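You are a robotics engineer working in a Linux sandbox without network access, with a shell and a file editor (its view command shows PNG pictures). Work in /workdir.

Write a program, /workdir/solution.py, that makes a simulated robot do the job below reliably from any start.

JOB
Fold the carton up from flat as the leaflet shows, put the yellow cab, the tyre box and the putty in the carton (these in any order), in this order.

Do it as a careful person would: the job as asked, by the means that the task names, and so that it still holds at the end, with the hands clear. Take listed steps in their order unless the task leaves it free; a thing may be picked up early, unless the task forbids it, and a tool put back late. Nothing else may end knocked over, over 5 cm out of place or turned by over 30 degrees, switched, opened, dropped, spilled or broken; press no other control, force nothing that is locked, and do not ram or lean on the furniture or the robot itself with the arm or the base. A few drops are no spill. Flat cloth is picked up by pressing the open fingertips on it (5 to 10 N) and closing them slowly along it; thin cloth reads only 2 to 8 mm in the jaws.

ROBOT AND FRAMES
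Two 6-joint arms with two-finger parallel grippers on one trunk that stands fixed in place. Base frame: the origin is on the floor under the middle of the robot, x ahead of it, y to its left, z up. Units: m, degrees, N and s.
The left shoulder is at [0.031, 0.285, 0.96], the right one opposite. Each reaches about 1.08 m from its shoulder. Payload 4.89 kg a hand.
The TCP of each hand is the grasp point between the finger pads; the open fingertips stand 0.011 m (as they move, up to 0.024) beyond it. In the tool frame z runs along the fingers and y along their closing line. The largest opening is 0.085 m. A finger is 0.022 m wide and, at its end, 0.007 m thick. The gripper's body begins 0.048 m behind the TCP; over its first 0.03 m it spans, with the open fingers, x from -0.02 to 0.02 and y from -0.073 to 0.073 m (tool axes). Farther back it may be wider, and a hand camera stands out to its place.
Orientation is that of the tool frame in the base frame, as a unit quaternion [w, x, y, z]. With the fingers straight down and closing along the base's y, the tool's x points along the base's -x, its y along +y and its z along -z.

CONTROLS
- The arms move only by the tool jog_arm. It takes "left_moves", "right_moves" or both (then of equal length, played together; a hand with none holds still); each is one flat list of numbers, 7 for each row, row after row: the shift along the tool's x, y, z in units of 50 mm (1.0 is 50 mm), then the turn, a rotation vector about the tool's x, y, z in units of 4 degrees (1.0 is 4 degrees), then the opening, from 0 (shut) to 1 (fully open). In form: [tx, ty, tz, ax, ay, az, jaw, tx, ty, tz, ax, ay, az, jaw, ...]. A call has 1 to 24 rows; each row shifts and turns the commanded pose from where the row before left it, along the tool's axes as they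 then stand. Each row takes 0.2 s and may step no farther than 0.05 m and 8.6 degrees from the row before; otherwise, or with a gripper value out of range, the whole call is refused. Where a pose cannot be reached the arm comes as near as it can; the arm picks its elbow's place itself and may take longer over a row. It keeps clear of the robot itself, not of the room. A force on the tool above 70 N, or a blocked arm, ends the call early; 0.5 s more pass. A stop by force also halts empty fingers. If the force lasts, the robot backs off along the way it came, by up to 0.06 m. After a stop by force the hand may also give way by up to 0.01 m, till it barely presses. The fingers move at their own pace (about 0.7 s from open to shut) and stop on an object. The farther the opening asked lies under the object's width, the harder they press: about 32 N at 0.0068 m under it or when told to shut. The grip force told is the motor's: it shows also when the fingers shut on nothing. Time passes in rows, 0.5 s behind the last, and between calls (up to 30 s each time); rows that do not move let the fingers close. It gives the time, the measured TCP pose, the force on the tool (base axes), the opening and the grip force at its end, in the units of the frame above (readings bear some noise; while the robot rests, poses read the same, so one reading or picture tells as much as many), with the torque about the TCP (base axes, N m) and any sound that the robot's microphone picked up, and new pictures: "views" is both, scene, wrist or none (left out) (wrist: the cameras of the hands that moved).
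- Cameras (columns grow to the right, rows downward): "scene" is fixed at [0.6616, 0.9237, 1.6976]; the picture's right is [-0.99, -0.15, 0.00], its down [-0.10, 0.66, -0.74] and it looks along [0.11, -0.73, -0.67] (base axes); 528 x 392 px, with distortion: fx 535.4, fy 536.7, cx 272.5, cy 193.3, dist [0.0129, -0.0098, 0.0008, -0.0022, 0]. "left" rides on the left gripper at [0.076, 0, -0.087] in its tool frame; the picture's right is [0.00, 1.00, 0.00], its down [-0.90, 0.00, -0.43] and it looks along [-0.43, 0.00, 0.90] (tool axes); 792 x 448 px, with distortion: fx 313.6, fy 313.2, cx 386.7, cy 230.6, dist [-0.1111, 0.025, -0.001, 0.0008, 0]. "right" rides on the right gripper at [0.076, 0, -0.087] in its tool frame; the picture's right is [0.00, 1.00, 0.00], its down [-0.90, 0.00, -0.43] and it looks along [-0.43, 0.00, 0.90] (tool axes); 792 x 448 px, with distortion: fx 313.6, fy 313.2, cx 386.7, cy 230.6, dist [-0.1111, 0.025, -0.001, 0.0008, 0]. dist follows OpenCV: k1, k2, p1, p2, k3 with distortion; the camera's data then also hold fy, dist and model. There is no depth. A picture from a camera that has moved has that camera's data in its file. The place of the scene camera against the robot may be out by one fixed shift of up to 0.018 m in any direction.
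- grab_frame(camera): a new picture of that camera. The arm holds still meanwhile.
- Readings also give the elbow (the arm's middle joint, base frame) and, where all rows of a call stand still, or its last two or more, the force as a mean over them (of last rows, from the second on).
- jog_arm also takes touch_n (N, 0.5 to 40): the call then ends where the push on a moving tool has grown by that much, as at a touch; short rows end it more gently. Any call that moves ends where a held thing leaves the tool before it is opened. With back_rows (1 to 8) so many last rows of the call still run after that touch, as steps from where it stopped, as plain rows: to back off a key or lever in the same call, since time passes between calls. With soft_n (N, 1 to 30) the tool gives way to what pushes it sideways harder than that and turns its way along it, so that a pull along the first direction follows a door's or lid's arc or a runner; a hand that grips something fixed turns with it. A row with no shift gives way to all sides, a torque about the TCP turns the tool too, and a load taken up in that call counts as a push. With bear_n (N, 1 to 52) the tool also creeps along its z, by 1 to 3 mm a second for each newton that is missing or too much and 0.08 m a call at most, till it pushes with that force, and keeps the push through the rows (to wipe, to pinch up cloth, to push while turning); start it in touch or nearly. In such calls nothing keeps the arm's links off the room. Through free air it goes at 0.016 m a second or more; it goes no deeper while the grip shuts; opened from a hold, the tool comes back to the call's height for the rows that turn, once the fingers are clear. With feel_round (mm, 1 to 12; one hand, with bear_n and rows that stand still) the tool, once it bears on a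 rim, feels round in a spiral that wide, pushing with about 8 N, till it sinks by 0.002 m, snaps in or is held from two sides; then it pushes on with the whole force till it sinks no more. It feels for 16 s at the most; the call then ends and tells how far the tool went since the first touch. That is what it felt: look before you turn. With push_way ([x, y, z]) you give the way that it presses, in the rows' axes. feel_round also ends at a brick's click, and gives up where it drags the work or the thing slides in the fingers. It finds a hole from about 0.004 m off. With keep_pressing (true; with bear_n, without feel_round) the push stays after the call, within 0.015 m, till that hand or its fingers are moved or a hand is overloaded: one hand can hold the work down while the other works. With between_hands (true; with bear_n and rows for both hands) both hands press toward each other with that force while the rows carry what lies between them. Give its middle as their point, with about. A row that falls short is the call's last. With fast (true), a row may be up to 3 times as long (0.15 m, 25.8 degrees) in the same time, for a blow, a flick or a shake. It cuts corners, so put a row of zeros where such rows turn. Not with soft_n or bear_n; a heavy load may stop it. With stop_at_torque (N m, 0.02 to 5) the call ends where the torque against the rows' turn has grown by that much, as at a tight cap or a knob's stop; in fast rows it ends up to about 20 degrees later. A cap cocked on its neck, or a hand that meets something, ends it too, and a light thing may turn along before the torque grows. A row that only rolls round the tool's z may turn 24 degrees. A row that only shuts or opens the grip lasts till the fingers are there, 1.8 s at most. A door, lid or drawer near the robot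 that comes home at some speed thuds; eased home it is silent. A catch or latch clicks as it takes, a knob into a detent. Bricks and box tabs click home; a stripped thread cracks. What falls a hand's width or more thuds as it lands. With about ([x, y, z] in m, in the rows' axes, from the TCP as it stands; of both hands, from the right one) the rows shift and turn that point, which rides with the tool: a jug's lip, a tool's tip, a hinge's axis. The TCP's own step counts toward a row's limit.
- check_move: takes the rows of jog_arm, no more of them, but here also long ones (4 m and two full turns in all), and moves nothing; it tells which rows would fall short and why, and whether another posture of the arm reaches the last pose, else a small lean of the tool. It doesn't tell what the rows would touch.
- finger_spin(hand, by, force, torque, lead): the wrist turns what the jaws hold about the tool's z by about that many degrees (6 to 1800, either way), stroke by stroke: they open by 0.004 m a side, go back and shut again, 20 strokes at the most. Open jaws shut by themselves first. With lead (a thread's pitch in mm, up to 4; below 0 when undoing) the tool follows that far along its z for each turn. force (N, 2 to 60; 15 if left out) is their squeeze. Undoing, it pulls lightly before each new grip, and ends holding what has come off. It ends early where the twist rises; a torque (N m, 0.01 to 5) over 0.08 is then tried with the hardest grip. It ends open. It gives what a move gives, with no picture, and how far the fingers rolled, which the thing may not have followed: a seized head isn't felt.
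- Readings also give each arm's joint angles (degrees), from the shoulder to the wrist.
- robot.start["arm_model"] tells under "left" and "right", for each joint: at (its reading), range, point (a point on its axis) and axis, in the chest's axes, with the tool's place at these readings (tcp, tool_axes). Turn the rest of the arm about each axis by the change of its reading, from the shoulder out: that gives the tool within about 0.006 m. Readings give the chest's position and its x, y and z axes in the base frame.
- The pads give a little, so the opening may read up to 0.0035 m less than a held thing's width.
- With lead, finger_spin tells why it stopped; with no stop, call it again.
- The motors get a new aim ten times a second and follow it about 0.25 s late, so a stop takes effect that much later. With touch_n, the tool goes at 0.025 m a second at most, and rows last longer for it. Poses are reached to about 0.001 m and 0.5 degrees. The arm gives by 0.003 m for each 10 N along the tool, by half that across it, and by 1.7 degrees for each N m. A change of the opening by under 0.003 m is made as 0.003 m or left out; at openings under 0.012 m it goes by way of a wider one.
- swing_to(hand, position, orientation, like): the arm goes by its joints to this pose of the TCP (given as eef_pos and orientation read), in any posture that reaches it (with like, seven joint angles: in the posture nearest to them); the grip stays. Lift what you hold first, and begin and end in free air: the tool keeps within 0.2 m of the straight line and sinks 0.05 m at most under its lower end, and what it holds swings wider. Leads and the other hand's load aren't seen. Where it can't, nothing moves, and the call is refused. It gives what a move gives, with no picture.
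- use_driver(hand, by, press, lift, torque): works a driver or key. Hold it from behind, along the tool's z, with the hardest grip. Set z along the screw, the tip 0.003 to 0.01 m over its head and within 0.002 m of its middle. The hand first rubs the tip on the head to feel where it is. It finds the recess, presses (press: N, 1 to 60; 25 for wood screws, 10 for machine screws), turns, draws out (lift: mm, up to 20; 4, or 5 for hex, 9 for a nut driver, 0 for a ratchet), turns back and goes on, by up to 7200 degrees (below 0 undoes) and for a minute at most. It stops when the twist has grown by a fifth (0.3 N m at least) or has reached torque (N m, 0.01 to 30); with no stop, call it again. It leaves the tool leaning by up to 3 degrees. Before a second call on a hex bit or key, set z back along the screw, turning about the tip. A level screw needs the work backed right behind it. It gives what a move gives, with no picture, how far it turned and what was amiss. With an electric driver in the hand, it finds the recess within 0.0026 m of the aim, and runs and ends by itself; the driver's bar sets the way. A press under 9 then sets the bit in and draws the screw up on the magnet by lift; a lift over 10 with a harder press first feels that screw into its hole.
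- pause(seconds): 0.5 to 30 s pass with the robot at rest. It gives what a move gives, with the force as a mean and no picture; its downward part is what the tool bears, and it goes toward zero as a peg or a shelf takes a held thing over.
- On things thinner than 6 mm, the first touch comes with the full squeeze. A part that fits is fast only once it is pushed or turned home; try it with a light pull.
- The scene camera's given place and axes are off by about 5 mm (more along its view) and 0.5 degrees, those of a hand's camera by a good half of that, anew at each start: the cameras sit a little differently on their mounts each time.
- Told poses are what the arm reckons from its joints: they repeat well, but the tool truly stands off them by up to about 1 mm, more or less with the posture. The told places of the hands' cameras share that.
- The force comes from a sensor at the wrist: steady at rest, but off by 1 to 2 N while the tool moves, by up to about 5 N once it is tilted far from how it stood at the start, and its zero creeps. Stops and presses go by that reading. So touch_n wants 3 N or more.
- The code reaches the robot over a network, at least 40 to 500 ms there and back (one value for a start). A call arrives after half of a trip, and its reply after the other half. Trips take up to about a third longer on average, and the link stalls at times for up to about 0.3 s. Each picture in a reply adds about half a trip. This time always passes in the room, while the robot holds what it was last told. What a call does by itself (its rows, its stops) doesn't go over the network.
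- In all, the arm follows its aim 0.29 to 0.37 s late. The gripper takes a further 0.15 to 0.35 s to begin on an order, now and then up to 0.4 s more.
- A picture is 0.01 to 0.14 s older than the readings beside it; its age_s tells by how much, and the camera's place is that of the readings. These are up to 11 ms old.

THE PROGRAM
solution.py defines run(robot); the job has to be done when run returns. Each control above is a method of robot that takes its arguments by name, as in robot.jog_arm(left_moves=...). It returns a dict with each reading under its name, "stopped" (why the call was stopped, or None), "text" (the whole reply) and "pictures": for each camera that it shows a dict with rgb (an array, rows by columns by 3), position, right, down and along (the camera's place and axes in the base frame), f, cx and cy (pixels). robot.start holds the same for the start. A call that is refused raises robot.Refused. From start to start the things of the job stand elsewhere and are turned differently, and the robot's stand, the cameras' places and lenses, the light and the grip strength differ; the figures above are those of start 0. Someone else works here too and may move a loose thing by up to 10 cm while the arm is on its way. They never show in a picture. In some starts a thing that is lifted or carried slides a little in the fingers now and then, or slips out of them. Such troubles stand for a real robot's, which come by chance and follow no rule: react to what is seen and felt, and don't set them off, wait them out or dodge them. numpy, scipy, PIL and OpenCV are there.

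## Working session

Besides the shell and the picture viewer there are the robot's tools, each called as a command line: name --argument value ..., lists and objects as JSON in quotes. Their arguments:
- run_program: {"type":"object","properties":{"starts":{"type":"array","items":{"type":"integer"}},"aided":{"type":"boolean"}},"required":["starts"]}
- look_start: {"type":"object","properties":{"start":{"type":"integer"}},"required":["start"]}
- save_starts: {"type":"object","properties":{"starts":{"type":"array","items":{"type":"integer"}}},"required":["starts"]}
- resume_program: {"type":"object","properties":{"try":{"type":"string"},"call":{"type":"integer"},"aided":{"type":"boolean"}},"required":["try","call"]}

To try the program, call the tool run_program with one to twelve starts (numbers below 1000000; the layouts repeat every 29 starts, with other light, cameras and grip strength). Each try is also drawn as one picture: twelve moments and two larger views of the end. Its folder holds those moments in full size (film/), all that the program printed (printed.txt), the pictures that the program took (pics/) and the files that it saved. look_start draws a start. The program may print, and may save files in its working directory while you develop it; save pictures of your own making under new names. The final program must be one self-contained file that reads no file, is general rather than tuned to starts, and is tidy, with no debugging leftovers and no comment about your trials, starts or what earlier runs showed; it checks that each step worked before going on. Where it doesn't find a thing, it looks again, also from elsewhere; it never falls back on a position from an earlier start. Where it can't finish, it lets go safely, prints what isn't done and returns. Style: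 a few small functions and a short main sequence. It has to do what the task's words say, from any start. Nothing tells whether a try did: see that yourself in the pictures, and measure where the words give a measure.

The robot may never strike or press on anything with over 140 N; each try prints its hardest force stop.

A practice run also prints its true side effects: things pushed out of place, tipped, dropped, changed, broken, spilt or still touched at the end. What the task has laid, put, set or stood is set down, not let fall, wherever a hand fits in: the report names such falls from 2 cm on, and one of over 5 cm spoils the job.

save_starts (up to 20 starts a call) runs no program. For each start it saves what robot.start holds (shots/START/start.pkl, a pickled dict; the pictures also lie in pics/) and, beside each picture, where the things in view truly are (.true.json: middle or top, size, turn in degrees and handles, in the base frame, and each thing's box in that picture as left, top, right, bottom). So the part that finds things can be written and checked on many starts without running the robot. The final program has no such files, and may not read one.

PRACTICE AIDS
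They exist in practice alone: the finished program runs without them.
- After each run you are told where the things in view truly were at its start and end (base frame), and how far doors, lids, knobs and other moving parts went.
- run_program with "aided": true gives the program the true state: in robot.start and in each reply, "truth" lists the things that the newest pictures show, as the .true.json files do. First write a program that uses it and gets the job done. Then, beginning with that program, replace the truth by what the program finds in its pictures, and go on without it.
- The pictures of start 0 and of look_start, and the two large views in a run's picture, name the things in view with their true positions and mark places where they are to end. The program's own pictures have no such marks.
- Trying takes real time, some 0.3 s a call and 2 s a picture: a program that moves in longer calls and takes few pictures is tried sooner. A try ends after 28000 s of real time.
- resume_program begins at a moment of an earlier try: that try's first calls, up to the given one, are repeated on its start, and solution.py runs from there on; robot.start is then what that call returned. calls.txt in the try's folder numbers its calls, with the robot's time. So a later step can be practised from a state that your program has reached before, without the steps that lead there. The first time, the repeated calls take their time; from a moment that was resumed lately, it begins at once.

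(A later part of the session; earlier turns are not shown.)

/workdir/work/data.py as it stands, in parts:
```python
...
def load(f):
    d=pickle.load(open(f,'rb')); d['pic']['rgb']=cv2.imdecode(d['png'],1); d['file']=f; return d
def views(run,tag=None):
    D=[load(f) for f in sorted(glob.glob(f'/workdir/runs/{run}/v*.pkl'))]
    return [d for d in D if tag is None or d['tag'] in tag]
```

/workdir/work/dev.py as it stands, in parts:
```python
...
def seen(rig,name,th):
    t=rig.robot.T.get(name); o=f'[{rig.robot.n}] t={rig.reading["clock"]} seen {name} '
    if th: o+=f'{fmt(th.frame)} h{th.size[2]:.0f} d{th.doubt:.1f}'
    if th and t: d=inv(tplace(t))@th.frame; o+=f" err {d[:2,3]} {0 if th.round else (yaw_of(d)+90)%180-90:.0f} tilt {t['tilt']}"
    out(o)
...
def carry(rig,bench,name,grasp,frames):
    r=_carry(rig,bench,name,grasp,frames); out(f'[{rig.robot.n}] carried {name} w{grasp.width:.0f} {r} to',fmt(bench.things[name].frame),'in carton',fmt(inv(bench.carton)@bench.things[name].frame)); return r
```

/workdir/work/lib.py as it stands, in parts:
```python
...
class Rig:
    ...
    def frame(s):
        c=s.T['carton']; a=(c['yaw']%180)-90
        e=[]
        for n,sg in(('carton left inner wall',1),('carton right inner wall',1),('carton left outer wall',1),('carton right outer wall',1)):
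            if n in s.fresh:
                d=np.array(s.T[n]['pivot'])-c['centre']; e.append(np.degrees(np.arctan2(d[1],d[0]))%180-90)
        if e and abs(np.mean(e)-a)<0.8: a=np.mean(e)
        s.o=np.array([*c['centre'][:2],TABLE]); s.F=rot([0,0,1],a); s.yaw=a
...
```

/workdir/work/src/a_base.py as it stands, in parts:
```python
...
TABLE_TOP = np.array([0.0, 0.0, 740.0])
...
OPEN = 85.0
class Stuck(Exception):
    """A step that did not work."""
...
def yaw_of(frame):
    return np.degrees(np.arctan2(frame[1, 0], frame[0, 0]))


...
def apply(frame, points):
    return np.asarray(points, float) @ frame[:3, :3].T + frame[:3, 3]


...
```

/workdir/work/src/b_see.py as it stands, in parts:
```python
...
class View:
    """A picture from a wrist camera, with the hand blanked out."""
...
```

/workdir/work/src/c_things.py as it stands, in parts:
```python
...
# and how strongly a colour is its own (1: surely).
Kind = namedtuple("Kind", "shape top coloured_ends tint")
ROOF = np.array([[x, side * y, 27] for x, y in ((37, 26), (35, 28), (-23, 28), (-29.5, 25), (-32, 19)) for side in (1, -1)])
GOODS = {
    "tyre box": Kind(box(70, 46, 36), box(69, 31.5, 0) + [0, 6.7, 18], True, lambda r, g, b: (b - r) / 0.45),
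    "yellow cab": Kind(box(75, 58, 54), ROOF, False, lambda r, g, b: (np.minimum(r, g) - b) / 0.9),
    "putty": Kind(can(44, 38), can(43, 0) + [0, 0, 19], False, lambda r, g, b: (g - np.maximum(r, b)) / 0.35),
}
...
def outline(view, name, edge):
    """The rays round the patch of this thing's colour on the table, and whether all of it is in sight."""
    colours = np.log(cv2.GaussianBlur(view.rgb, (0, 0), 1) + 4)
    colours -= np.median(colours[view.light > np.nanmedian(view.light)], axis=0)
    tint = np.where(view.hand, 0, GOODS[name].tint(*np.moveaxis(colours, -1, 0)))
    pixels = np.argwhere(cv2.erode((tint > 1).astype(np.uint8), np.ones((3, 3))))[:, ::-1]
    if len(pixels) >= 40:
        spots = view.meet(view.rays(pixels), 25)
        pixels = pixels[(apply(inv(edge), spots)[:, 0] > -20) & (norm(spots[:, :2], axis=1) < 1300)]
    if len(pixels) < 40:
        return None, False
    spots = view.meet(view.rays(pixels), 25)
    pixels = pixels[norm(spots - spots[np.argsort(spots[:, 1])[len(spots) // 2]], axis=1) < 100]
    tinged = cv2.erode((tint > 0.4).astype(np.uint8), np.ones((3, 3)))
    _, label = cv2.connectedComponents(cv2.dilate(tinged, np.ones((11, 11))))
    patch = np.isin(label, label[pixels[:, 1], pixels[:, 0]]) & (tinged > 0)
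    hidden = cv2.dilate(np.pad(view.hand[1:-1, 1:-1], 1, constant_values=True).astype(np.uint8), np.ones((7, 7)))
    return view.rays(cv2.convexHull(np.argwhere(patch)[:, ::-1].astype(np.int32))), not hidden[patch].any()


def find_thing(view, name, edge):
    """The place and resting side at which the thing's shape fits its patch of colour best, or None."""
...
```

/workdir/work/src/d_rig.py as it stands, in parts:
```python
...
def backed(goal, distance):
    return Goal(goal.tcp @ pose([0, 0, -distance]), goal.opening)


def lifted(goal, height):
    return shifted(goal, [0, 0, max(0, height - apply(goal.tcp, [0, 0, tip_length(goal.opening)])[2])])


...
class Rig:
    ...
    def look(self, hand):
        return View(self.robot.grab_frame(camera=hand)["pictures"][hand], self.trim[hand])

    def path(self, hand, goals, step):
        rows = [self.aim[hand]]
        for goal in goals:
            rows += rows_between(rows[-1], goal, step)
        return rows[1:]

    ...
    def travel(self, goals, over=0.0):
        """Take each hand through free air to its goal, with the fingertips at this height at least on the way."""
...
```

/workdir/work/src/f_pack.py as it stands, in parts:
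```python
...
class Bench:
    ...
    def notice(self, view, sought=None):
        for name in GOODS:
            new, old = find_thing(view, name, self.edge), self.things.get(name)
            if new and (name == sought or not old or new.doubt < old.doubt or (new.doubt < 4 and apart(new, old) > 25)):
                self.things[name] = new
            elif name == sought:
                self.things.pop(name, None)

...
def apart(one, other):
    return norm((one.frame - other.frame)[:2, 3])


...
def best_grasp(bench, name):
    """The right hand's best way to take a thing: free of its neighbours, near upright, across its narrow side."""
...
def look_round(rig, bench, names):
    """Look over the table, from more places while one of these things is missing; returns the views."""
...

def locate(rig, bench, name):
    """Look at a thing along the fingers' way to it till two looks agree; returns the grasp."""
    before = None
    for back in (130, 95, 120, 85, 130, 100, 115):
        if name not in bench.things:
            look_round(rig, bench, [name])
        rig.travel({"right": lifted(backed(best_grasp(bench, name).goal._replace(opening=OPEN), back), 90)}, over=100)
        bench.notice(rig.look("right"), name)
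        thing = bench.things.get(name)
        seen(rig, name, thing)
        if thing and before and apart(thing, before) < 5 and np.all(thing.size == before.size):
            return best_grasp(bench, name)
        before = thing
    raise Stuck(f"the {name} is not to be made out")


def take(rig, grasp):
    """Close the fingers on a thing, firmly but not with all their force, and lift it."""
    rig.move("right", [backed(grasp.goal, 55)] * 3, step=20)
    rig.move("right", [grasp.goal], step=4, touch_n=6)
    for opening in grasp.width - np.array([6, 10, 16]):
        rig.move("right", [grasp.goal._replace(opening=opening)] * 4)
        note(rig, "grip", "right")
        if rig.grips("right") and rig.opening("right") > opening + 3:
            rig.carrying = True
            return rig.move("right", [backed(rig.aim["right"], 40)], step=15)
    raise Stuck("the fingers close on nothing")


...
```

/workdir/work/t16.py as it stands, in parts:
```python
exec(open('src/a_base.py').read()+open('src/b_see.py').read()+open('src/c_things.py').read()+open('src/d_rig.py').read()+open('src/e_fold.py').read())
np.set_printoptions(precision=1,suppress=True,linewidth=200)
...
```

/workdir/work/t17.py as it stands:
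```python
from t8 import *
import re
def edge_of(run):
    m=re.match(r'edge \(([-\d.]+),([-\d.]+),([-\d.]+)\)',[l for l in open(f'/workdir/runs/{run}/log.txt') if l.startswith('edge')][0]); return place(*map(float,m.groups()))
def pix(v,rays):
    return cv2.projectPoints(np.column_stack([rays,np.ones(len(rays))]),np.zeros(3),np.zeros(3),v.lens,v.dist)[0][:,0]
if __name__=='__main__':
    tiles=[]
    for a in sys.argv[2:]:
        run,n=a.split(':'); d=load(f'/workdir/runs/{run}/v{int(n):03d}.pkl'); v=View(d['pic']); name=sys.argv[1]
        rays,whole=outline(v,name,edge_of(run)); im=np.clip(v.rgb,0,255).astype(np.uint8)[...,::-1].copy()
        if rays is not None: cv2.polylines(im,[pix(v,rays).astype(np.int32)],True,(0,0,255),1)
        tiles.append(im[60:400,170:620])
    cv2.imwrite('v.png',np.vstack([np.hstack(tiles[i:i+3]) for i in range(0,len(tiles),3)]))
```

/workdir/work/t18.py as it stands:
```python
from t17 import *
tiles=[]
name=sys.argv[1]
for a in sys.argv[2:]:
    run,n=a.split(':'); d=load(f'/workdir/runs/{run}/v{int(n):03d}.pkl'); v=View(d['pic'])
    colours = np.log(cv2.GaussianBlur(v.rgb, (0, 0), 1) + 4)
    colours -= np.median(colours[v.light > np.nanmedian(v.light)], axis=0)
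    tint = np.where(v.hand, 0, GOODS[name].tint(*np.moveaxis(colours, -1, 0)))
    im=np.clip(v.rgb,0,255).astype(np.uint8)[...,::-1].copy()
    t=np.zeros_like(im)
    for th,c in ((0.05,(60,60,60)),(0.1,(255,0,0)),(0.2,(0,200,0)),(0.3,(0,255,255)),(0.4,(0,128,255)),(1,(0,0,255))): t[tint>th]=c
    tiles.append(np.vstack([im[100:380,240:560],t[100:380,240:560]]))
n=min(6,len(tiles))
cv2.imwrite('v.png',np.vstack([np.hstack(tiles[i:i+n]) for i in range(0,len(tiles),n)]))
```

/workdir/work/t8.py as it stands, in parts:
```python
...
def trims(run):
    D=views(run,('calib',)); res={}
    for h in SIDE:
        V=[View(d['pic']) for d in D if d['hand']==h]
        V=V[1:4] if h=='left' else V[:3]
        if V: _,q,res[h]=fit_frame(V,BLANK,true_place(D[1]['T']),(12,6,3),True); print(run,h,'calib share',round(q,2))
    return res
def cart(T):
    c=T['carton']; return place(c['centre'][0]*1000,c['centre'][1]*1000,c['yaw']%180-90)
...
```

```bash
cd /workdir/work; cat > t19.py <<'E'
from t17 import *
import pickle,os,io,contextlib
from multiprocessing import Pool
cv2.setNumThreads(1)
def info(run):
    f=f'cache_{run}.pkl'
    if not os.path.exists(f):
        with contextlib.redirect_stdout(io.StringIO()): tr=trims(run)['right']
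        pickle.dump((tr,edge_of(run)),open(f,'wb'))
    return pickle.load(open(f,'rb'))
def do(a):
    run,names=a; res=[]
    try: tr,edge=info(run)
    except Exception as e: return res
    for d in views(run):
        if d['hand']!='right' or d['tag'] not in('','over'): continue
        v=View(d['pic'],tr)
        for n in names:
            t=d['T'].get(n)
            if not t or n not in d['fresh']: continue
            p=np.array(t['centre'])*1000-TABLE_TOP; q=apply(inv(v.camera),p)
            ins=np.all(np.abs(apply(inv(cart(d['T'])),p)[:2])<[60,95])
            if not((d['tag']=='' and abs(q[0])<40 and q[2]<300) or (d['tag']=='over' and ins)): continue
            th=find_thing(v,n,edge)
            if th is None: res.append((run,d['file'][-7:-4],n,ins,None)); continue
            e=th.frame[:2,3]-p[:2]
            res.append((run,d['file'][-7:-4],n,ins,(norm(e),0 if th.round else (yaw_of(th.frame)-t['yaw']+90)%180-90,th.size[2],th.doubt,t['tilt'])))
    return res
if __name__=='__main__':
    names=list(GOODS) if sys.argv[1]=='all' else [sys.argv[1]]
    runs=sorted(os.path.basename(r) for p in sys.argv[2:] for r in glob.glob(f'/workdir/runs/{p}*'))
    with Pool(2) as P: R=sum(P.map(do,[(r,names) for r in runs],1),[])
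    for n in names:
        for ins in(False,True):
            A=[r for r in R if r[2]==n and r[3]==ins]; a=np.array([r[4] for r in A if r[4]])
            if not len(a): continue
            print(n,'in carton' if ins else 'table',len(A),'none',sum(r[4] is None for r in A),'err pct',np.percentile(a[:,0],[50,90,98]),'yaw',np.percentile(np.abs(a[:,1]),[50,90,98]),'doubt',np.percentile(a[:,3],[50,90,98]))
            for r in A:
                if r[4] is None or r[4][0]>(10 if ins else 5) or (not ins and(abs(r[4][1])>5 or r[4][3]>3.5)): print('   ',r[0],r[1],r[4] and np.array(r[4]))
E
export OMP_NUM_THREADS=1 OPENBLAS_NUM_THREADS=1; time python t19.py all 034 035 036 039 044
```

```text
tyre box table 220 none 8 err pct [ 2.  11.3 27.4] yaw [ 0.7  1.4 15.2] doubt [ 1.9  2.4 11.6]
    034_start10 056 [  6.9 -13.   36.    1.7   0. ]
    034_start10 257 [12.2  0.9 36.   2.5  0. ]
    034_start10 259 [11.9  0.7 36.   2.3  0. ]
    034_start10 272 [11.8 -0.2 36.   2.6  0. ]
    034_start10 274 [12.1 -0.2 36.   2.3  0. ]
    034_start10 287 [12.2  0.1 36.   2.5  0. ]
    034_start10 289 [12.5 -0.  36.   2.5  0. ]
    035_start29 030 [23.2 49.6 70.  16.   0. ]
    035_start29 032 [32.4 60.  70.  22.1  0. ]
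    036_start39 058 [27.7 -7.3 36.  16.3  0. ]
    036_start54 044 None
    036_start54 046 None
    036_start54 048 None
    039_start35 030 None
    039_start35 032 None
    039_start39 264 [12.6  1.3 36.   2.5  0. ]
    039_start39 268 [12.6  1.4 36.   2.4  0. ]
    044_start37 041 None
    044_start48 022 [ 5.7  2.  36.   1.7  0. ]
    044_start48 024 [ 5.8  3.  36.   1.5  0. ]
    044_start48 029 [31.1 15.3 70.  11.6  0. ]
    044_start48 233 [26.4 15.  70.   7.7  0. ]
    044_start48 237 [27.9 12.9 70.   8.7  0. ]
    044_start48 241 [26.5 12.8 70.   7.8  0. ]
    044_start48 243 [13.6 -3.8 36.   2.3  0. ]
    044_start50 026 [17.5 -0.2 70.  11.3  0. ]
    044_start50 028 [22.8 77.3 70.  16.   0. ]
    044_start50 030 None
    044_start50 032 None
    044_start55 022 [23.8  9.  70.   5.3  0. ]
    044_start55 026 [25.7  9.2 70.   6.4  0. ]
    044_start55 030 [24.8  9.5 70.   5.8  0. ]
    044_start55 032 [ 37.2 -89.9  70.   11.6   0. ]
tyre box in carton 99 none 4 err pct [ 8.4 11.4 12.1] yaw [1.  3.2 5.7] doubt [2.6 2.9 3.2]
    034_start10 331 None
    034_start28 282 [10.8 -4.1 46.   2.6  0. ]
    034_start28 297 [11.2 -2.9 46.   2.7  0. ]
    034_start28 312 [11.5 -3.1 46.   2.7  0. ]
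    034_start28 327 [11.6 -2.8 46.   2.7  0. ]
    035_start29 275 [10.   0.1 46.   2.7  0. ]
    035_start29 278 None
    035_start43 337 [10.9 -2.8 46.   2.6  0. ]
    035_start43 352 [10.9 -2.1 46.   2.7  0. ]
    035_start43 365 [10.8 -2.4 46.   2.7  0. ]
    035_start43 382 [10.7 -2.2 46.   2.7  0. ]
    035_start52 266 [11.1 -1.9 46.   2.6  0. ]
    035_start52 281 [11.7  0.7 46.   2.8  0. ]
    035_start52 296 [12.1  0.9 46.   2.8  0. ]
    036_start49 258 [11.3 -3.1 46.   2.6  0. ]
    036_start53 252 [10.9 -1.1 46.   2.7  0. ]
    036_start53 268 [10.7 -0.7 46.   2.7  0. ]
    036_start53 283 [10.6 -1.6 46.   2.7  0. ]
    039_start31 247 [10.2 -3.2 46.   2.5  0. ]
    039_start31 279 [10.2 -2.6 46.   2.6  0. ]
    039_start34 258 [11.7 -1.1 46.   2.7  0. ]
    039_start34 274 [11.6  2.  46.   3.2  0. ]
    039_start34 289 [11.2  1.5 46.   3.2  0. ]
    039_start39 300 [10.1 -0.3 46.   2.7  0. ]
    039_start39 319 [10.1  0.9 46.   2.8  0. ]
    039_start47 244 [11.3 -2.8 46.   2.6  0. ]
    039_start47 260 [11.4 -1.2 46.   2.9  0. ]
    039_start47 277 [11.3 -1.  46.   2.9  0. ]
    044_start37 252 [10.3 -4.  46.   2.6  0. ]
    044_start37 268 [10.9 -1.  46.   2.8  0. ]
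    044_start44 232 [11.5 -2.7 46.   2.6  0. ]
    044_start44 247 [11.3 -3.1 46.   2.6  0. ]
    044_start44 262 [11.3 -3.  46.   2.6  0. ]
    044_start45 240 [10.9 -2.5 46.   2.6  0. ]
    044_start45 255 [10.3 -2.8 46.   2.7  0. ]
    044_start45 271 [10.7 -2.5 46.   2.7  0. ]
    044_start50 251 [12.2 -1.3 46.   2.6  0. ]
    044_start50 253 None
    044_start50 255 None
    044_start50 267 [12.3 -1.  46.   2.7  0. ]
    044_start50 282 [11.4 -3.3 46.   2.7  0. ]
yellow cab table 226 none 7 err pct [ 2.1 25.6 47.8] yaw [ 0.3  5.1 75.4] doubt [ 1.5 22.7 35.5]
    034_start10 040 [ 7.1  0.3 54.   2.   0. ]
    034_start10 042 [ 6.   0.8 54.   2.   0. ]
    034_start10 058 [18.7  4.8 54.  18.5  0. ]
    034_start10 060 [26.7 -0.5 54.  23.1  0. ]
    034_start22 057 [30.8 48.6 54.  25.8  0. ]
    034_start22 059 [46.1 32.  54.  36.4  0. ]
    034_start28 039 [37.1 85.4 75.  28.4  0. ]
    034_start28 041 [ 40.3 -86.8  54.   32.3   0. ]
    035_start29 262 [51.4 36.5 75.  43.9  0. ]
    035_start29 264 [56.6 37.3 54.  49.4  0. ]
    035_start42 041 [53.7 58.  75.  45.7  0. ]
    035_start51 068 [35.9 47.3 54.  27.3  0. ]
    035_start51 070 [47.  48.8 54.  32.4  0. ]
    035_start52 026 [18.6 27.8 54.  20.2  0. ]
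    035_start52 028 [23.9 27.3 54.  22.3  0. ]
    035_start53 044 None
    035_start53 046 None
    036_start39 039 [ 6.3  0.6 54.   2.   0. ]
    036_start39 043 [ 5.8 -2.9 54.   1.7  0. ]
    036_start39 060 [25.8 -6.  54.  22.6  0. ]
    036_start39 062 [32.6  3.2 54.  26.6  0. ]
    036_start51 057 [35.5 47.2 54.  27.6  0. ]
    036_start51 059 [47.  48.4 54.  33.1  0. ]
    036_start53 045 None
    036_start53 047 None
    036_start53 239 None
    036_start53 241 None
    036_start54 038 [ 3.6  1.7 54.   6.4  0. ]
    036_start57 051 [35.5 85.2 75.  25.5  0. ]
    036_start57 053 [ 40.7 -86.5  54.   30.8   0. ]
    039_start31 024 [ 3.6 -1.4 54.   6.4  0. ]
    039_start39 039 [ 8.1 -0.1 54.   2.2  0. ]
    039_start39 041 [ 6.5  0.9 54.   2.2  0. ]
    039_start39 262 [25.6  2.5 54.  23.5  0. ]
    039_start39 266 [27.1  2.2 54.  25.   0. ]
    039_start39 270 [25.9  2.4 54.  23.8  0. ]
    039_start39 302 [12.  87.  75.   8.6  0. ]
    039_start51 055 [37.2 47.1 54.  28.1  0. ]
    039_start51 057 [48.3 48.  54.  33.8  0. ]
    039_start51 066 [23.1 48.8 54.  20.4  0. ]
    039_start51 068 [37.2 50.1 54.  26.7  0. ]
    039_start56 241 [ 54.7 -30.2  75.   45.8   0. ]
    039_start56 243 None
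    044_start44 028 [ 9.1 -3.6 54.   6.8  0. ]
yellow cab in carton 59 none 0 err pct [1.1 2.2 2.7] yaw [0.5 1.  1.5] doubt [1.5 1.6 1.6]
putty table 219 none 27 err pct [ 2.4  5.  18.4] yaw [0. 0. 0.] doubt [ 1.4  1.7 19.3]
    034_start12 031 None
    034_start12 033 None
    034_start22 053 None
    034_start22 055 None
    034_start22 292 None
    034_start22 294 None
    034_start22 314 None
    034_start22 316 None
    034_start22 335 None
    034_start22 337 None
    034_start22 356 None
    034_start22 358 None
    034_start22 369 None
    034_start28 037 [ 5.4  0.  38.   1.6  0. ]
    035_start12 031 None
    035_start12 033 None
    035_start38 030 None
    035_start38 249 None
    035_start43 059 [14.6  0.  38.  16.5  0. ]
    035_start51 064 [17.5  0.  38.  17.7  0. ]
    035_start51 066 [25.8  0.  38.  22.9  0. ]
    036_start12 031 None
    036_start12 033 None
    036_start12 233 None
    036_start12 235 None
    036_start30 022 None
    036_start30 024 None
    036_start30 238 None
    036_start30 240 None
    036_start51 053 [17.2  0.  38.  17.5  0. ]
    036_start51 055 [24.7  0.  38.  22.1  0. ]
    039_start34 030 [ 8.9  0.  38.  14.3  0. ]
    039_start34 032 [16.   0.  38.  18.8  0. ]
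    039_start34 034 [ 7.   0.  38.  12.6  0. ]
    039_start35 026 [ 2.7  0.  38.   8.1  0. ]
    039_start35 028 [ 6.6  0.  38.  11.4  0. ]
    039_start35 227 [ 3.   0.  38.   8.5  0. ]
    039_start35 229 [ 6.1  0.  38.  11.   0. ]
    039_start51 051 [22.6  0.  38.  21.9  0. ]
    039_start51 053 None
    039_start51 289 [12.1  0.  38.  14.5  0. ]
    039_start51 305 [23.7  0.  38.  22.7  0. ]
    039_start51 307 None
    039_start56 045 [ 5.7  0.  38.   1.4  0. ]
    039_start56 259 [ 5.9  0.  38.   1.4  0. ]
    044_start44 022 [ 2.   0.  38.   8.6  0. ]
    044_start44 024 [ 8.5  0.  38.  13.   0. ]
    044_start44 219 [ 4.1  0.  38.  10.4  0. ]
    044_start44 221 [ 7.5  0.  38.  12.7  0. ]
    044_start50 032 [ 5.3  0.  38.   1.4  0. ]
putty in carton 29 none 0 err pct [2.3 3.5 4.1] yaw [0. 0. 0.] doubt [1.6 1.7 1.8]
real	1m9.383s
user	2m12.951s
sys	0m2.889s
```

```bash
cd /workdir/work; python - <<'E'
import re
s=open('t19.py').read()
s=s.replace("    for d in views(run):\n","    sought={(int(m[1]),m[2]) for m in re.finditer(r'\\[(\\d+)\\] t=[\\d.]+ seen (tyre box|yellow cab|putty)',open(f'/workdir/runs/{run}/log.txt').read())}\n    for d in views(run):\n")
s=s.replace("(d['tag']=='' and abs(q[0])<40 and q[2]<300)","(d['tag']=='' and (int(d['file'][-7:-4]),n) in sought)")
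s=s.replace("(10 if ins else 5)","(14 if ins else 5)")
open('t19.py','w').write(s)
E
export OMP_NUM_THREADS=1 OPENBLAS_NUM_THREADS=1; time python t19.py all 034 035 036 039 044
```

```text
tyre box table 201 none 0 err pct [ 1.9  3.3 26.4] yaw [ 0.7  1.4 12.8] doubt [1.9 2.3 7.7]
    034_start10 257 [12.2  0.9 36.   2.5  0. ]
    034_start10 259 [11.9  0.7 36.   2.3  0. ]
    034_start10 272 [11.8 -0.2 36.   2.6  0. ]
    034_start10 274 [12.1 -0.2 36.   2.3  0. ]
    034_start10 287 [12.2  0.1 36.   2.5  0. ]
    034_start10 289 [12.5 -0.  36.   2.5  0. ]
    039_start39 264 [12.6  1.3 36.   2.5  0. ]
    039_start39 268 [12.6  1.4 36.   2.4  0. ]
    039_start51 289 [ 2.9 -0.6 36.   7.4  0. ]
    044_start48 029 [31.1 15.3 70.  11.6  0. ]
    044_start48 233 [26.4 15.  70.   7.7  0. ]
    044_start48 237 [27.9 12.9 70.   8.7  0. ]
    044_start48 241 [26.5 12.8 70.   7.8  0. ]
    044_start48 243 [13.6 -3.8 36.   2.3  0. ]
    044_start55 022 [23.8  9.  70.   5.3  0. ]
    044_start55 026 [25.7  9.2 70.   6.4  0. ]
    044_start55 030 [24.8  9.5 70.   5.8  0. ]
    044_start55 032 [ 37.2 -89.9  70.   11.6   0. ]
tyre box in carton 95 none 0 err pct [ 8.4 11.4 12.1] yaw [1.  3.2 5.7] doubt [2.6 2.9 3.2]
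yellow cab table 180 none 0 err pct [1.7 3.8 6.7] yaw [0.3 0.7 1.1] doubt [1.5 1.6 2. ]
    034_start10 040 [ 7.1  0.3 54.   2.   0. ]
    034_start10 042 [ 6.   0.8 54.   2.   0. ]
    036_start39 039 [ 6.3  0.6 54.   2.   0. ]
    036_start39 041 [10.1 -5.3 54.   1.9  0. ]
    036_start39 043 [ 5.8 -2.9 54.   1.7  0. ]
    036_start57 032 [ 5.6 -1.2 54.   1.6  0. ]
    039_start39 039 [ 8.1 -0.1 54.   2.2  0. ]
    039_start39 041 [ 6.5  0.9 54.   2.2  0. ]
    039_start39 302 [12.  87.  75.   8.6  0. ]
yellow cab in carton 59 none 0 err pct [1.1 2.2 2.7] yaw [0.5 1.  1.5] doubt [1.5 1.6 1.6]
putty table 162 none 0 err pct [2.3 3.1 3.6] yaw [0. 0. 0.] doubt [1.4 1.5 1.7]
    044_start50 032 [ 5.3  0.  38.   1.4  0. ]
putty in carton 29 none 0 err pct [2.3 3.5 4.1] yaw [0. 0. 0.] doubt [1.6 1.7 1.8]
real	0m45.954s
user	1m28.928s
sys	0m1.645s
```

```bash
cd /workdir/work; sed -n '/\[25[0-9]\]/,$p' /workdir/runs/034_start10/log.txt | cut -c1-190 | head -30; echo; sed -n '/\[26[0-9]\]/,$p' /workdir/runs/039_start39/log.txt | cut -c1-190 | head -40; python t18.py "tyre box" 034_start10:257 034_start10:259 039_start39:264 039_start39:268 039_start51:289 044_start48:29
```

```text
[251] grip: tip [  92.5 -167.4   13.9] F [1.5 0.1 1.1] w 70.1 g 5.8 tyre box in hand [ 2.6  0.6 12.3] tilt 0 
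[252] grip: tip [  91.4 -167.4   14.2] F [-0.2  0.   2. ] w 69.6 g 11.7 tyre box in hand [ 2.5  0.7 12.7] tilt 0 
[252] TROUBLE the fingers close on nothing: tip [  91.4 -167.4   14.2] F [-0.2  0.   2. ] w 69.6 g 11.7 tyre box in hand [ 2.5  0.7 12.7] tilt 0 
[257] t=546.8 seen tyre box (885.5,-149.4,-159.3) h36 d2.9 err [-0.7 -0.4] 1 tilt 0
[259] t=548.6 seen tyre box (889.9,-161.4,20.7) h36 d2.8 err [-0.7 12.4] 1 tilt 0
[261] t=552.5 seen tyre box (882.1,-149.2,-161.0) h36 d1.5 err [ 2.4 -1.8] -1 tilt 0
[263] t=556.5 seen tyre box (884.1,-146.3,-159.1) h36 d1.3 err [-0.5 -3.7] 1 tilt 0
[266] grip: tip [  91.2 -161.5   13.9] F [ 0.5 -0.1  0.8] w 69.6 g 4.6 tyre box in hand [-3.4 -0.1 12.4] tilt 0 
[267] grip: tip [  91.2 -161.4   14. ] F [-1.2 -0.6  4.6] w 69.1 g 11.6 tyre box in hand [-3.5 -0.2 12.7] tilt 0 
[267] TROUBLE the fingers close on nothing: tip [  91.2 -161.4   14. ] F [-1.2 -0.6  4.6] w 69.1 g 11.6 tyre box in hand [-3.5 -0.2 12.7] tilt 0 
[272] t=571.2 seen tyre box (885.7,-148.8,-159.2) h36 d3.0 err [-1.1 -0.9] -0 tilt 0
[274] t=573.0 seen tyre box (890.6,-161.2,20.9) h36 d2.8 err [-1.2 12.5] -0 tilt 0
[276] t=576.9 seen tyre box (882.7,-148.8,-160.8) h36 d1.5 err [ 1.7 -1.9] -2 tilt 0
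[278] t=580.9 seen tyre box (884.8,-146.0,-158.9) h36 d1.2 err [-1.2 -3.8] 0 tilt 0
[281] grip: tip [  92.  -160.6   13.6] F [ 0.2 -0.3  0.5] w 69.6 g 4.5 tyre box in hand [-3.4  0.1 12.1] tilt 0 
[282] grip: tip [  91.9 -160.6   13.7] F [-0.2 -0.2  0.6] w 69.1 g 12.0 tyre box in hand [-3.4  0.2 12.4] tilt 0 
[282] TROUBLE the fingers close on nothing: tip [  91.9 -160.6   13.7] F [-0.2 -0.2  0.6] w 69.1 g 12.0 tyre box in hand [-3.4  0.2 12.4] tilt 0 
[287] t=595.4 seen tyre box (886.5,-148.3,-158.9) h36 d3.0 err [-0.7 -0.5] 0 tilt 0
[289] t=597.2 seen tyre box (886.6,-148.7,-158.9) h36 d2.9 err [-0.7 -0. ] 0 tilt 0
[292] grip: tip [  94.  -164.2   13.5] F [0.3 0.1 0.2] w 69.6 g 4.6 tyre box in hand [ 0.2  0.4 12. ] tilt 0 
[293] grip: tip [  94.  -164.1   13.5] F [0.  0.4 0.2] w 69.1 g 12.3 tyre box in hand [ 0.1  0.3 12.2] tilt 0 
[295] above: tip [ -36.9 -403.2   92.7] F [-0.5  0.1 -1.1] w 69.1 g 12.1 tyre box in hand [-0.   0.1 12.4] tilt 0 
   [296] STOP stopped in row 24 (right hand): the force on the tool changed by as much as was asked; the commanded pose now 
[296] down: tip [ -37.3 -403.7   14.2] F [ 0.3  0.1 -0.3] w 69.1 g 12.0 tyre box in hand [ 0.6 -0.3 12.9] tilt 0 
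[301] t=625.2 seen tyre box (762.1,-389.1,-85.6) h36 d1.4 err [-3.9  0.3] 1 tilt 0
[303] t=626.9 seen tyre box (762.1,-389.0,-85.9) h36 d1.3 err [-4.   0.3] 1 tilt 0
[306] grip: tip [ -37.9 -400.    13.5] F [-0.1 -0.1  0.1] w 46.1 g 4.7 tyre box in hand [-4.1 -0.1 17.3] tilt 0 
[307] grip: tip [ -37.9 -400.    13.5] F [ 0.1 -0.   0.2] w 45.6 g 11.9 tyre box in hand [-4.1 -0.1 17.4] tilt 0 
[307] TROUBLE the fingers close on nothing: tip [ -37.9 -400.    13.5] F [ 0.1 -0.   0.2] w 45.6 g 11.9 tyre box in hand [-4.1 -0.1 17.4] tilt 0 
[312] t=643.0 look right (788.2,13.4,1.4) err (0.3,1.4,-0.2)

[260] t=587.2 look right (784.7,9.8,3.6) err (0.7,0.8,0.3)
[262] t=589.7 seen tyre box (879.8,-152.9,-161.7) h36 d2.2 err [ 0.2 -0.2] 1 tilt 0
[264] t=593.9 seen tyre box (884.6,-164.7,18.3) h36 d2.5 err [-0.9 12.5] 1 tilt 0
[266] t=598.1 seen tyre box (879.3,-152.8,-161.7) h36 d2.1 err [ 0.6 -0.4] 1 tilt 0
[268] t=602.3 seen tyre box (884.7,-164.7,18.4) h36 d2.4 err [-1.1 12.6] 1 tilt 0
[270] t=606.5 seen tyre box (879.7,-152.7,-162.0) h36 d2.2 err [ 0.1 -0.4] 1 tilt 0
[272] t=610.7 seen tyre box (881.6,-155.3,-158.2) h36 d2.4 err [-0.8  2.7] 5 tilt 0
[276] grip: tip [  87.5 -168.9   14.6] F [1.6 0.6 1.4] w 70.8 g 11.7 tyre box in hand [ 2.4  0.7 12.8] tilt 0 
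[278] above: tip [  83.3 -206.5   93.6] F [-0.5  0.6 -0.2] w 70.8 g 10.6 tyre box in hand [ 2.5 -0.1 12.8] tilt 0 
   [279] STOP stopped in row 24 (right hand): the force on the tool changed by as much as was asked; the commanded pose now 
[279] down: tip [  84.8 -207.3   14.6] F [0.3 0.6 0.8] w 70.4 g 10.9 tyre box in hand [ 3.1 -0.3 12.9] tilt 0 
[282] carried tyre box w70 True to (880.9,-192.9,-74.5) in carton (83.2,-208.4,-78.1)
[284] t=641.7 look right (784.8,10.2,3.6) err (0.9,1.2,0.3)
[286] t=645.5 seen tyre box (879.3,-191.5,-77.1) h36 d1.9 err [-2.1  1.8] 1 tilt 0
[289] t=652.7 seen tyre box (879.4,-193.3,-78.0) h36 d1.8 err [-0.4  1.5] -0 tilt 0
[292] grip: tip [  83.5 -207.9   13.1] F [-0.1  0.7  0. ] w 45.5 g 7.8 tyre box in hand [ 0.4 -0.3 17. ] tilt 0 
[294] above: tip [-0.4 16.7 96.8] F [-0.4 -0.2 -1. ] w 45.5 g 7.8 tyre box in hand [-0.4 -0.6 16.7] tilt 0 
   [295] STOP stopped in row 24 (right hand): the force on the tool changed by as much as was asked; the commanded pose now 
[295] down: tip [ 1.2 16.  16.1] F [-0.5  0.6  0.8] w 45.5 g 7.9 tyre box in hand [-0.7 -0.1 17. ] tilt 0 
[298] carried tyre box w46 True to (784.3,25.1,-176.4) in carton (0.4,14.8,179.9)
[300] t=678.8 look right (784.6,9.8,3.6) err (0.6,0.8,0.3)
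[302] t=683.2 seen yellow cab (766.6,-224.4,13.0) h75 d8.6 err [-12.   -0.3] 87 tilt 0
[304] t=687.5 seen yellow cab (763.4,-213.1,106.4) h54 d1.6 err [-0.2 -0.4] 0 tilt 0
[306] t=691.5 seen yellow cab (764.1,-211.5,106.1) h54 d1.6 err [ 1.1 -1.5] 0 tilt 0
[310] grip: tip [ -33.  -218.2   27.3] F [-0.1  0.8  0.5] w 58.0 g 17.7 yellow cab in hand [ 2.4 -0.5 19.8] tilt 0 
[312] above: tip [  1.2 -51.5 110.5] F [ 0.3 -0.2 -0.7] w 58.0 g 17.1 yellow cab in hand [ 2.7 -0.6 20. ] tilt 0 
   [314] STOP stopped in row 2 (right hand): the force on the tool changed by as much as was asked; the commanded pose now l
[314] down: tip [  1.5 -53.4  29.9] F [0.8 1.2 0.3] w 58.0 g 17.1 yellow cab in hand [ 1.8 -0.2 19.4] tilt 0 
[317] carried yellow cab w58 True to (788.7,-44.2,93.9) in carton (0.7,-54.2,90.2)
[319] t=723.8 look right (784.3,10.2,3.4) err (0.3,1.2,0.0)
[321] t=727.4 seen putty (990.7,-265.3,-7.8) h38 d1.4 err [-1.3 -1.7] 0 tilt 0
[323] t=729.3 seen putty (990.7,-265.3,0.9) h38 d1.2 err [-1.4 -1.7] 0 tilt 0
[326] grip: tip [ 190.1 -285.5   17.6] F [0.7 1.1 0.5] w 43.2 g 16.9 putty in hand [-1.5 -0.6 21. ] tilt 0 
[328] above: tip [-0.2 70.8 99.4] F [ 0.5  0.1 -0.3] w 43.2 g 16.6 putty in hand [-0.6 -0.4 20.7] tilt 0 
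   [329] STOP stopped in row 24 (right hand): the force on the tool changed by as much as was asked; the commanded pose now 
[329] down: tip [ 0.3 69.6 20.8] F [ 0.6 -0.2  1.6] w 43.2 g 17.4 tyre box in hand [53.  -1.6 13.7] tilt 0 putty in hand [-0.6 -0.9 21. ] tilt 0 
[332] carried putty w44 True to (780.2,78.5,78.5) in carton (-0.0,68.4,75.1)
[334] t=756.6 look right (784.5,10.0,3.6) err (0.6,1.0,0.2)
[338] end: tip [  0.2 274.4 207.4] F [ 1.  -0.3 -0.5] w 0.0 g 36.1 C(784.0,9.0,3.4) L1=90 L2=87 L3=92 R1=90 R2=92 R3=87 eLB=90 eRB=90 eRF=90 wB=89 wF=89
FINAL tyre box (1.9,15.9,179.6) 0.761 0
```

View /workdir/work/v.png

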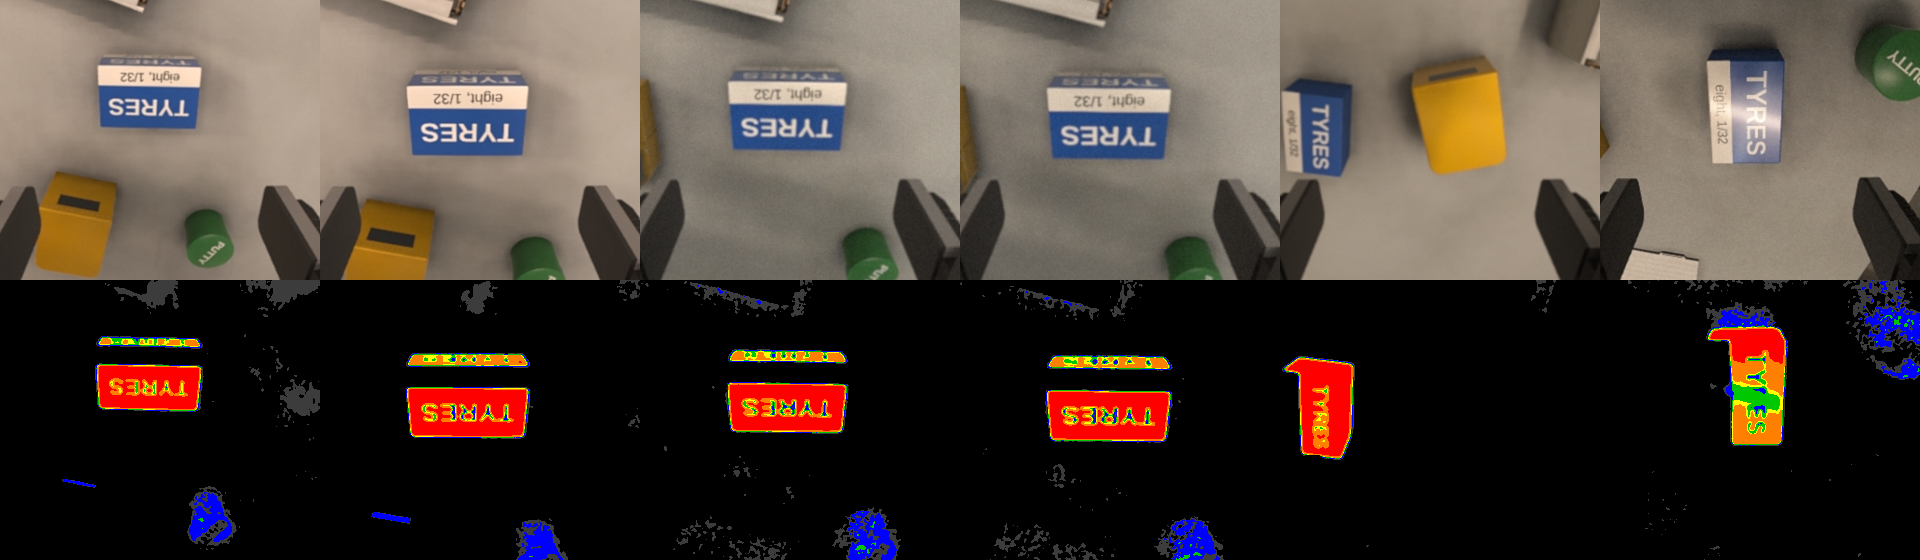

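```bash
cd /workdir/work; cp src/c_things.py c_things.bak; python - <<'E'
s=open('src/c_things.py').read()
s=s.replace("cv2.dilate(tinged, np.ones((11, 11)))","cv2.dilate(tinged, np.ones((GOODS[name].join,) * 2))")
s=s.replace('"shape top coloured_ends tint"','"shape top coloured_ends join tint"')
s=s.replace("[0, 6.7, 18], True, ","[0, 6.7, 18], True, 45, ").replace("ROOF, False, ","ROOF, False, 11, ").replace("[0, 0, 19], False, ","[0, 0, 19], False, 11, ")
open('src/c_things.py','w').write(s)
E
export OMP_NUM_THREADS=1 OPENBLAS_NUM_THREADS=1; time python t19.py "tyre box" 034 035 036 039 044;  sed -i 's/False, 11, /False, 45, /' src/c_things.py; python t19.py all 034 035 036 039 044
```

```text
tyre box table 201 none 0 err pct [1.9 2.8 3.4] yaw [0.7 1.3 2.2] doubt [1.8 2.2 2.4]
    039_start51 289 [ 2.9 -0.6 36.   7.4  0. ]
    044_start48 243 [13.6 -3.8 36.   2.3  0. ]
tyre box in carton 95 none 0 err pct [ 8.4 11.4 12.1] yaw [1.  3.2 5.7] doubt [2.6 2.9 3.2]
tyre box table 201 none 0 err pct [1.9 2.8 3.4] yaw [0.7 1.3 2.2] doubt [1.8 2.2 2.4]
    039_start51 289 [ 2.9 -0.6 36.   7.4  0. ]
    044_start48 243 [13.6 -3.8 36.   2.3  0. ]
tyre box in carton 95 none 0 err pct [ 8.4 11.4 12.1] yaw [1.  3.2 5.7] doubt [2.6 2.9 3.2]
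yellow cab table 180 none 0 err pct [1.7 3.8 6.4] yaw [0.3 0.7 1.1] doubt [1.5 1.6 2. ]
    034_start10 040 [ 7.1  0.3 54.   2.   0. ]
    034_start10 042 [ 6.   0.8 54.   2.   0. ]
    036_start39 039 [ 6.3  0.6 54.   2.   0. ]
    036_start39 041 [10.1 -5.3 54.   1.9  0. ]
    036_start39 043 [ 5.8 -2.9 54.   1.7  0. ]
    036_start57 032 [ 5.6 -1.2 54.   1.6  0. ]
    039_start39 039 [ 8.1 -0.1 54.   2.2  0. ]
    039_start39 041 [ 6.5  0.9 54.   2.2  0. ]
yellow cab in carton 59 none 0 err pct [1.1 2.2 2.7] yaw [0.5 1.  1.5] doubt [1.5 1.6 1.6]
putty table 162 none 0 err pct [2.3 3.1 3.6] yaw [0. 0. 0.] doubt [1.4 1.5 1.7]
    044_start50 032 [ 5.3  0.  38.   1.4  0. ]
putty in carton 29 none 0 err pct [2.3 3.5 4.1] yaw [0. 0. 0.] doubt [1.6 1.7 1.8]
real	0m30.467s
user	0m58.061s
sys	0m1.448s
```

```bash
cd /workdir/work; cat > t20.py <<'E'
from t19 import *
def do(run):
    res=[]
    try: tr,edge=info(run)
    except Exception as e: return res
    D=[d for d in views(run,('calib',)) if d['hand']=='right'][3:]
    for d in D:
        v=View(d['pic'],tr)
        for n in GOODS:
            t=d['T'].get(n)
            if not t: continue
            row=[]
            for j in (11,45):
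                GOODS[n]=GOODS[n]._replace(join=j); th=find_thing(v,n,edge)
                row+= [norm(th.frame[:2,3]-np.array(t['centre'][:2])*1000),th.size[2],th.doubt] if th else [-1,0,0]
            res.append((run,d['file'][-7:-4],n,np.array(row)))
    return res
if __name__=='__main__':
    runs=sorted(os.path.basename(r) for p in sys.argv[1:] for r in glob.glob(f'/workdir/runs/{p}*'))
    with Pool(2) as P: R=sum(P.map(do,runs,1),[])
    print(len(R))
    for r in R:
        if abs(r[3][0]-r[3][3])>1.5 or r[3][3]>8 or r[3][3]<0: print(*r)
E
export OMP_NUM_THREADS=1 OPENBLAS_NUM_THREADS=1; time python t20.py 034 035 036 039 044
```

```text
228
034_start10 018 yellow cab [ 9.9 54.   7.8  9.9 54.   7.8]
034_start10 020 yellow cab [30.4 54.  18.2 30.4 54.  18.2]
034_start12 019 tyre box [11.3 46.   3.5 11.3 46.   3.5]
034_start12 021 tyre box [69.8 70.  17.5 69.8 70.  17.5]
034_start22 020 yellow cab [29.4 54.  17.9 29.4 54.  17.9]
034_start28 018 tyre box [28.5 70.  16.4 28.5 70.  16.4]
034_start28 018 yellow cab [-1  0  0 -1  0  0]
034_start28 018 putty [-1  0  0 -1  0  0]
035_start12 018 tyre box [11.1 46.   3.6 11.1 46.   3.6]
035_start12 020 tyre box [69.8 70.  18.6 69.8 70.  18.6]
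035_start38 018 tyre box [22.2 70.  10.9 22.2 70.  10.9]
035_start38 020 yellow cab [-1  0  0 -1  0  0]
035_start42 020 yellow cab [29.6 75.  18.8 29.6 75.  18.8]
035_start43 020 putty [10.6 38.  13.5 10.6 38.  13.5]
035_start43 022 yellow cab [39.9 75.  20.9 39.9 75.  20.9]
035_start51 018 tyre box [10.  46.   3.8 10.  46.   3.8]
035_start51 020 tyre box [16.  46.   4.2 16.  46.   4.2]
035_start51 020 yellow cab [28.4 54.  18.6 28.4 54.  18.6]
035_start52 018 tyre box [ 9.7 46.   3.5  9.7 46.   3.5]
035_start52 020 tyre box [15.9 46.   3.9 15.9 46.   3.9]
035_start53 020 tyre box [17.2 46.   4.  17.2 46.   4. ]
036_start12 019 tyre box [11.4 46.   3.6 11.4 46.   3.6]
036_start12 021 tyre box [69.4 70.  19.5 69.4 70.  19.5]
036_start30 020 tyre box [14.3 46.   3.7 14.3 46.   3.7]
036_start39 018 yellow cab [ 8.9 54.   7.8  8.9 54.   7.8]
036_start39 020 yellow cab [50.3 75.  21.6 50.3 75.  21.6]
036_start47 018 tyre box [22.6 70.  12.4 22.6 70.  12.4]
036_start49 021 tyre box [13.7 46.   3.7 13.7 46.   3.7]
036_start49 021 yellow cab [15.5 54.   8.8 15.5 54.   8.8]
036_start51 018 tyre box [ 9.9 46.   3.8  9.9 46.   3.8]
036_start51 020 tyre box [15.7 46.   4.2 15.7 46.   4.2]
036_start51 020 yellow cab [27.9 54.  18.1 27.9 54.  18.1]
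036_start53 018 tyre box [10.7 46.   3.8 10.7 46.   3.8]
036_start53 020 tyre box [16.6 46.   4.1 16.6 46.   4.1]
036_start57 019 tyre box [28.2 70.  14.8 28.2 70.  14.8]
036_start57 019 yellow cab [-1  0  0 -1  0  0]
036_start57 019 putty [-1  0  0 -1  0  0]
039_start31 018 tyre box [14.8 36.   2.9 14.8 36.   2.9]
039_start31 020 putty [-1  0  0 -1  0  0]
039_start32 018 putty [21.4 38.  24.3 21.4 38.  24.3]
039_start34 020 tyre box [13.6 46.   3.2 13.6 46.   3.2]
039_start34 020 yellow cab [21.6 54.  12.4 21.6 54.  12.4]
039_start35 018 tyre box [ 9.5 46.   2.7  9.5 46.   2.7]
039_start35 018 putty [-1  0  0 -1  0  0]
039_start39 018 yellow cab [10.3 54.   8.  10.3 54.   8. ]
039_start39 020 yellow cab [37.1 54.  20.8 37.1 54.  20.8]
039_start47 018 tyre box [20.8 70.  12.  20.8 70.  12. ]
039_start51 018 tyre box [10.1 46.   3.8 10.1 46.   3.8]
039_start51 020 tyre box [15.7 46.   4.2 15.7 46.   4.2]
039_start51 020 yellow cab [28.4 54.  18.5 28.4 54.  18.5]
039_start56 018 tyre box [ 8.3 46.   4.   8.3 46.   4. ]
039_start56 020 tyre box [14.8 46.   3.2 14.8 46.   3.2]
044_start45 018 yellow cab [10.2 75.  10.6 10.2 75.  10.6]
044_start46 018 putty [19.7 38.  21.  19.7 38.  21. ]
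044_start46 020 tyre box [ 8.8 46.   3.5  8.8 46.   3.5]
044_start48 018 putty [20.7 38.  22.4 20.7 38.  22.4]
044_start50 020 putty [ 8.1 38.   2.9  8.1 38.   2.9]
044_start55 018 tyre box [-1  0  0 -1  0  0]
real	0m23.985s
user	0m46.271s
sys	0m0.490s
```

```bash
cd /workdir/work; cp c_things.bak src/c_things.py; python - <<'E'
s=open('src/c_things.py').read()
s=s.replace("""    _, label = cv2.connectedComponents(cv2.dilate(tinged, np.ones((11, 11))))
""","""    _, label = cv2.connectedComponents(cv2.dilate(tinged, np.ones((45, 45))))  # bridges print and glare
""")
open('src/c_things.py','w').write(s)
s=open('src/f_pack.py').read()
old=s[s.index("def locate("):s.index("def take(")]
new='''def locate(rig, bench, name):
    """Look at a thing along the fingers' way to it till two looks agree; returns the grasp."""
    looks = []
    for back in (130, 95, 120, 85, 130, 100, 140, 90, 115):
        if name not in bench.things:
            look_round(rig, bench, [name])
        rig.travel({"right": lifted(backed(best_grasp(bench, name).goal._replace(opening=OPEN), back), 90)}, over=100)
        bench.notice(rig.look("right"), name)
        thing = bench.things.get(name)
        seen(rig, name, thing)
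        if thing:
            if any(apart(thing, other) < 5 and np.all(thing.size == other.size) for other in looks):
                return best_grasp(bench, name)
            looks = [other for other in looks if other.doubt < 4] + [thing]
    raise Stuck(f"the {name} is not to be made out")


'''
s=s.replace(old,new)
open('src/f_pack.py','w').write(s)
E
sed -n '/\[24[0-9]\]/,$p' /workdir/runs/044_start50/log.txt | cut -c1-200; grep -n "look right" /workdir/runs/036_start49/log.txt | tail -6;  grep FINAL /workdir/runs/036_start49/log.txt
```

```text
[242] grip: tip [  69.3 -229.3   13.3] F [-0.5 -0.1  0.8] w 45.2 g 13.6 tyre box in hand [-0.2  0.2 17.2] tilt 0 
[244] above: tip [-1.6 13.1 96.4] F [ 0.1 -2.  -0.4] w 45.2 g 14.0 tyre box in hand [ 0.2  0.  17.3] tilt 0 
   [246] STOP stopped in row 2 (right hand): the force on the tool changed by as much as was asked; the commanded pose now l
[246] down: tip [ 0.6 12.8 16.1] F [-1.  -0.9  0.1] w 45.2 g 14.1 tyre box in hand [ 0.4  0.2 17. ] tilt 0 
[249] carried tyre box w46 True to (740.4,95.8,-179.0) in carton (0.8,15.0,-179.9)
[251] t=617.8 look right (739.8,80.6,1.0) err (-0.3,-2.4,-0.1)
[253] t=622.2 seen yellow cab (857.5,-249.9,104.0) h54 d1.5 err [-1.7  0.9] 0 tilt 0
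[255] t=624.6 seen yellow cab (857.6,-249.7,103.8) h54 d1.4 err [-1.6  0.8] -0 tilt 0
[258] grip: tip [ 111.3 -335.4   28.9] F [-1.2 -0.9  1.2] w 58.0 g 18.8 yellow cab in hand [ 2.3 -0.4 21.4] tilt 0 
[261] above: tip [  0.8 -56.  110.8] F [-0.2 -0.7  0.1] w 58.0 g 18.9 yellow cab in hand [ 1.  -0.1 21.3] tilt 1 
   [262] STOP stopped in row 24 (right hand): the force on the tool changed by as much as was asked; the commanded pose now 
[262] down: tip [ -0.3 -56.   31.9] F [-0.2 -0.5  0.7] w 58.0 g 18.2 yellow cab in hand [ 1.  -0.2 21.4] tilt 0 
[265] carried yellow cab w58 True to (740.8,27.0,-88.9) in carton (0.1,-53.6,-89.9)
[267] t=657.7 look right (719.2,80.3,0.2) err (-20.9,-2.3,-0.9)
[269] t=661.0 seen putty (855.0,-26.8,89.0) h38 d1.7 err [-1.7 -2.5] 0 tilt 0
[271] t=663.7 seen putty (854.7,-26.9,-41.5) h38 d1.6 err [-2.  -2.5] 0 tilt 0
[274] grip: tip [ 112.  -112.4   17.8] F [-0.7 -1.   0.5] w 42.3 g 18.8 putty in hand [-3.5  0.2 21.1] tilt 0 
[276] above: tip [-20.1  67.2 100.5] F [-0.8 -0.6 -0.1] w 42.3 g 18.8 putty in hand [-3.2  0.6 20.8] tilt 0 
   [277] STOP stopped in row 24 (right hand): the force on the tool changed by as much as was asked; the commanded pose now 
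[277] down: tip [-19.2  66.3  20.5] F [-1.1 -0.9  1. ] w 42.3 g 18.6 tyre box in hand [ 53.1 -20.1  22.1] tilt 0 putty in hand [-4.1  0.5 20.8] tilt 0 
[280] carried putty w44 True to (719.5,148.9,15.4) in carton (0.6,68.6,15.2)
[282] t=693.4 look right (738.6,80.6,1.4) err (-0.5,-2.4,-0.0)
[286] end: tip [-14.3 270.9 207.7] F [-0.4 -0.7 -0.1] w 0.0 g 19.3 C(739.0,83.0,1.4) L1=90 L2=90 L3=89 R1=90 R2=89 R3=90 eLF=90 eRB=90 eRF=90 wB=89 wF=89
FINAL tyre box (1.3,13.0,179.6) 0.761 0
FINAL yellow cab (-0.4,-57.0,-90.4) 0.77 0
FINAL putty (-18.3,70.5,71.6) 0.762 0
66:[231] t=567.9 look right (646.2,210.8,-0.0) err (-0.8,-2.2,-0.0)
68:[240] t=589.6 look right (688.8,129.3,2.6) err (-1.3,-1.6,-0.3)
69:[242] t=591.9 look right (667.7,128.7,0.9) err (-22.4,-1.2,-1.9)
77:[258] t=626.5 look right (688.2,129.3,2.7) err (-1.9,-1.6,-0.1)
85:[274] t=663.3 look right (688.6,129.7,2.5) err (-1.4,-1.3,-0.3)
94:[291] t=702.8 look right (667.9,128.4,0.5) err (-22.2,-1.5,-2.3)
FINAL tyre box (-19.3,14.0,178.2) 0.761 0
FINAL yellow cab (-1.7,-56.0,-90.8) 0.77 0
FINAL putty (-0.5,71.1,104.2) 0.762 0
```

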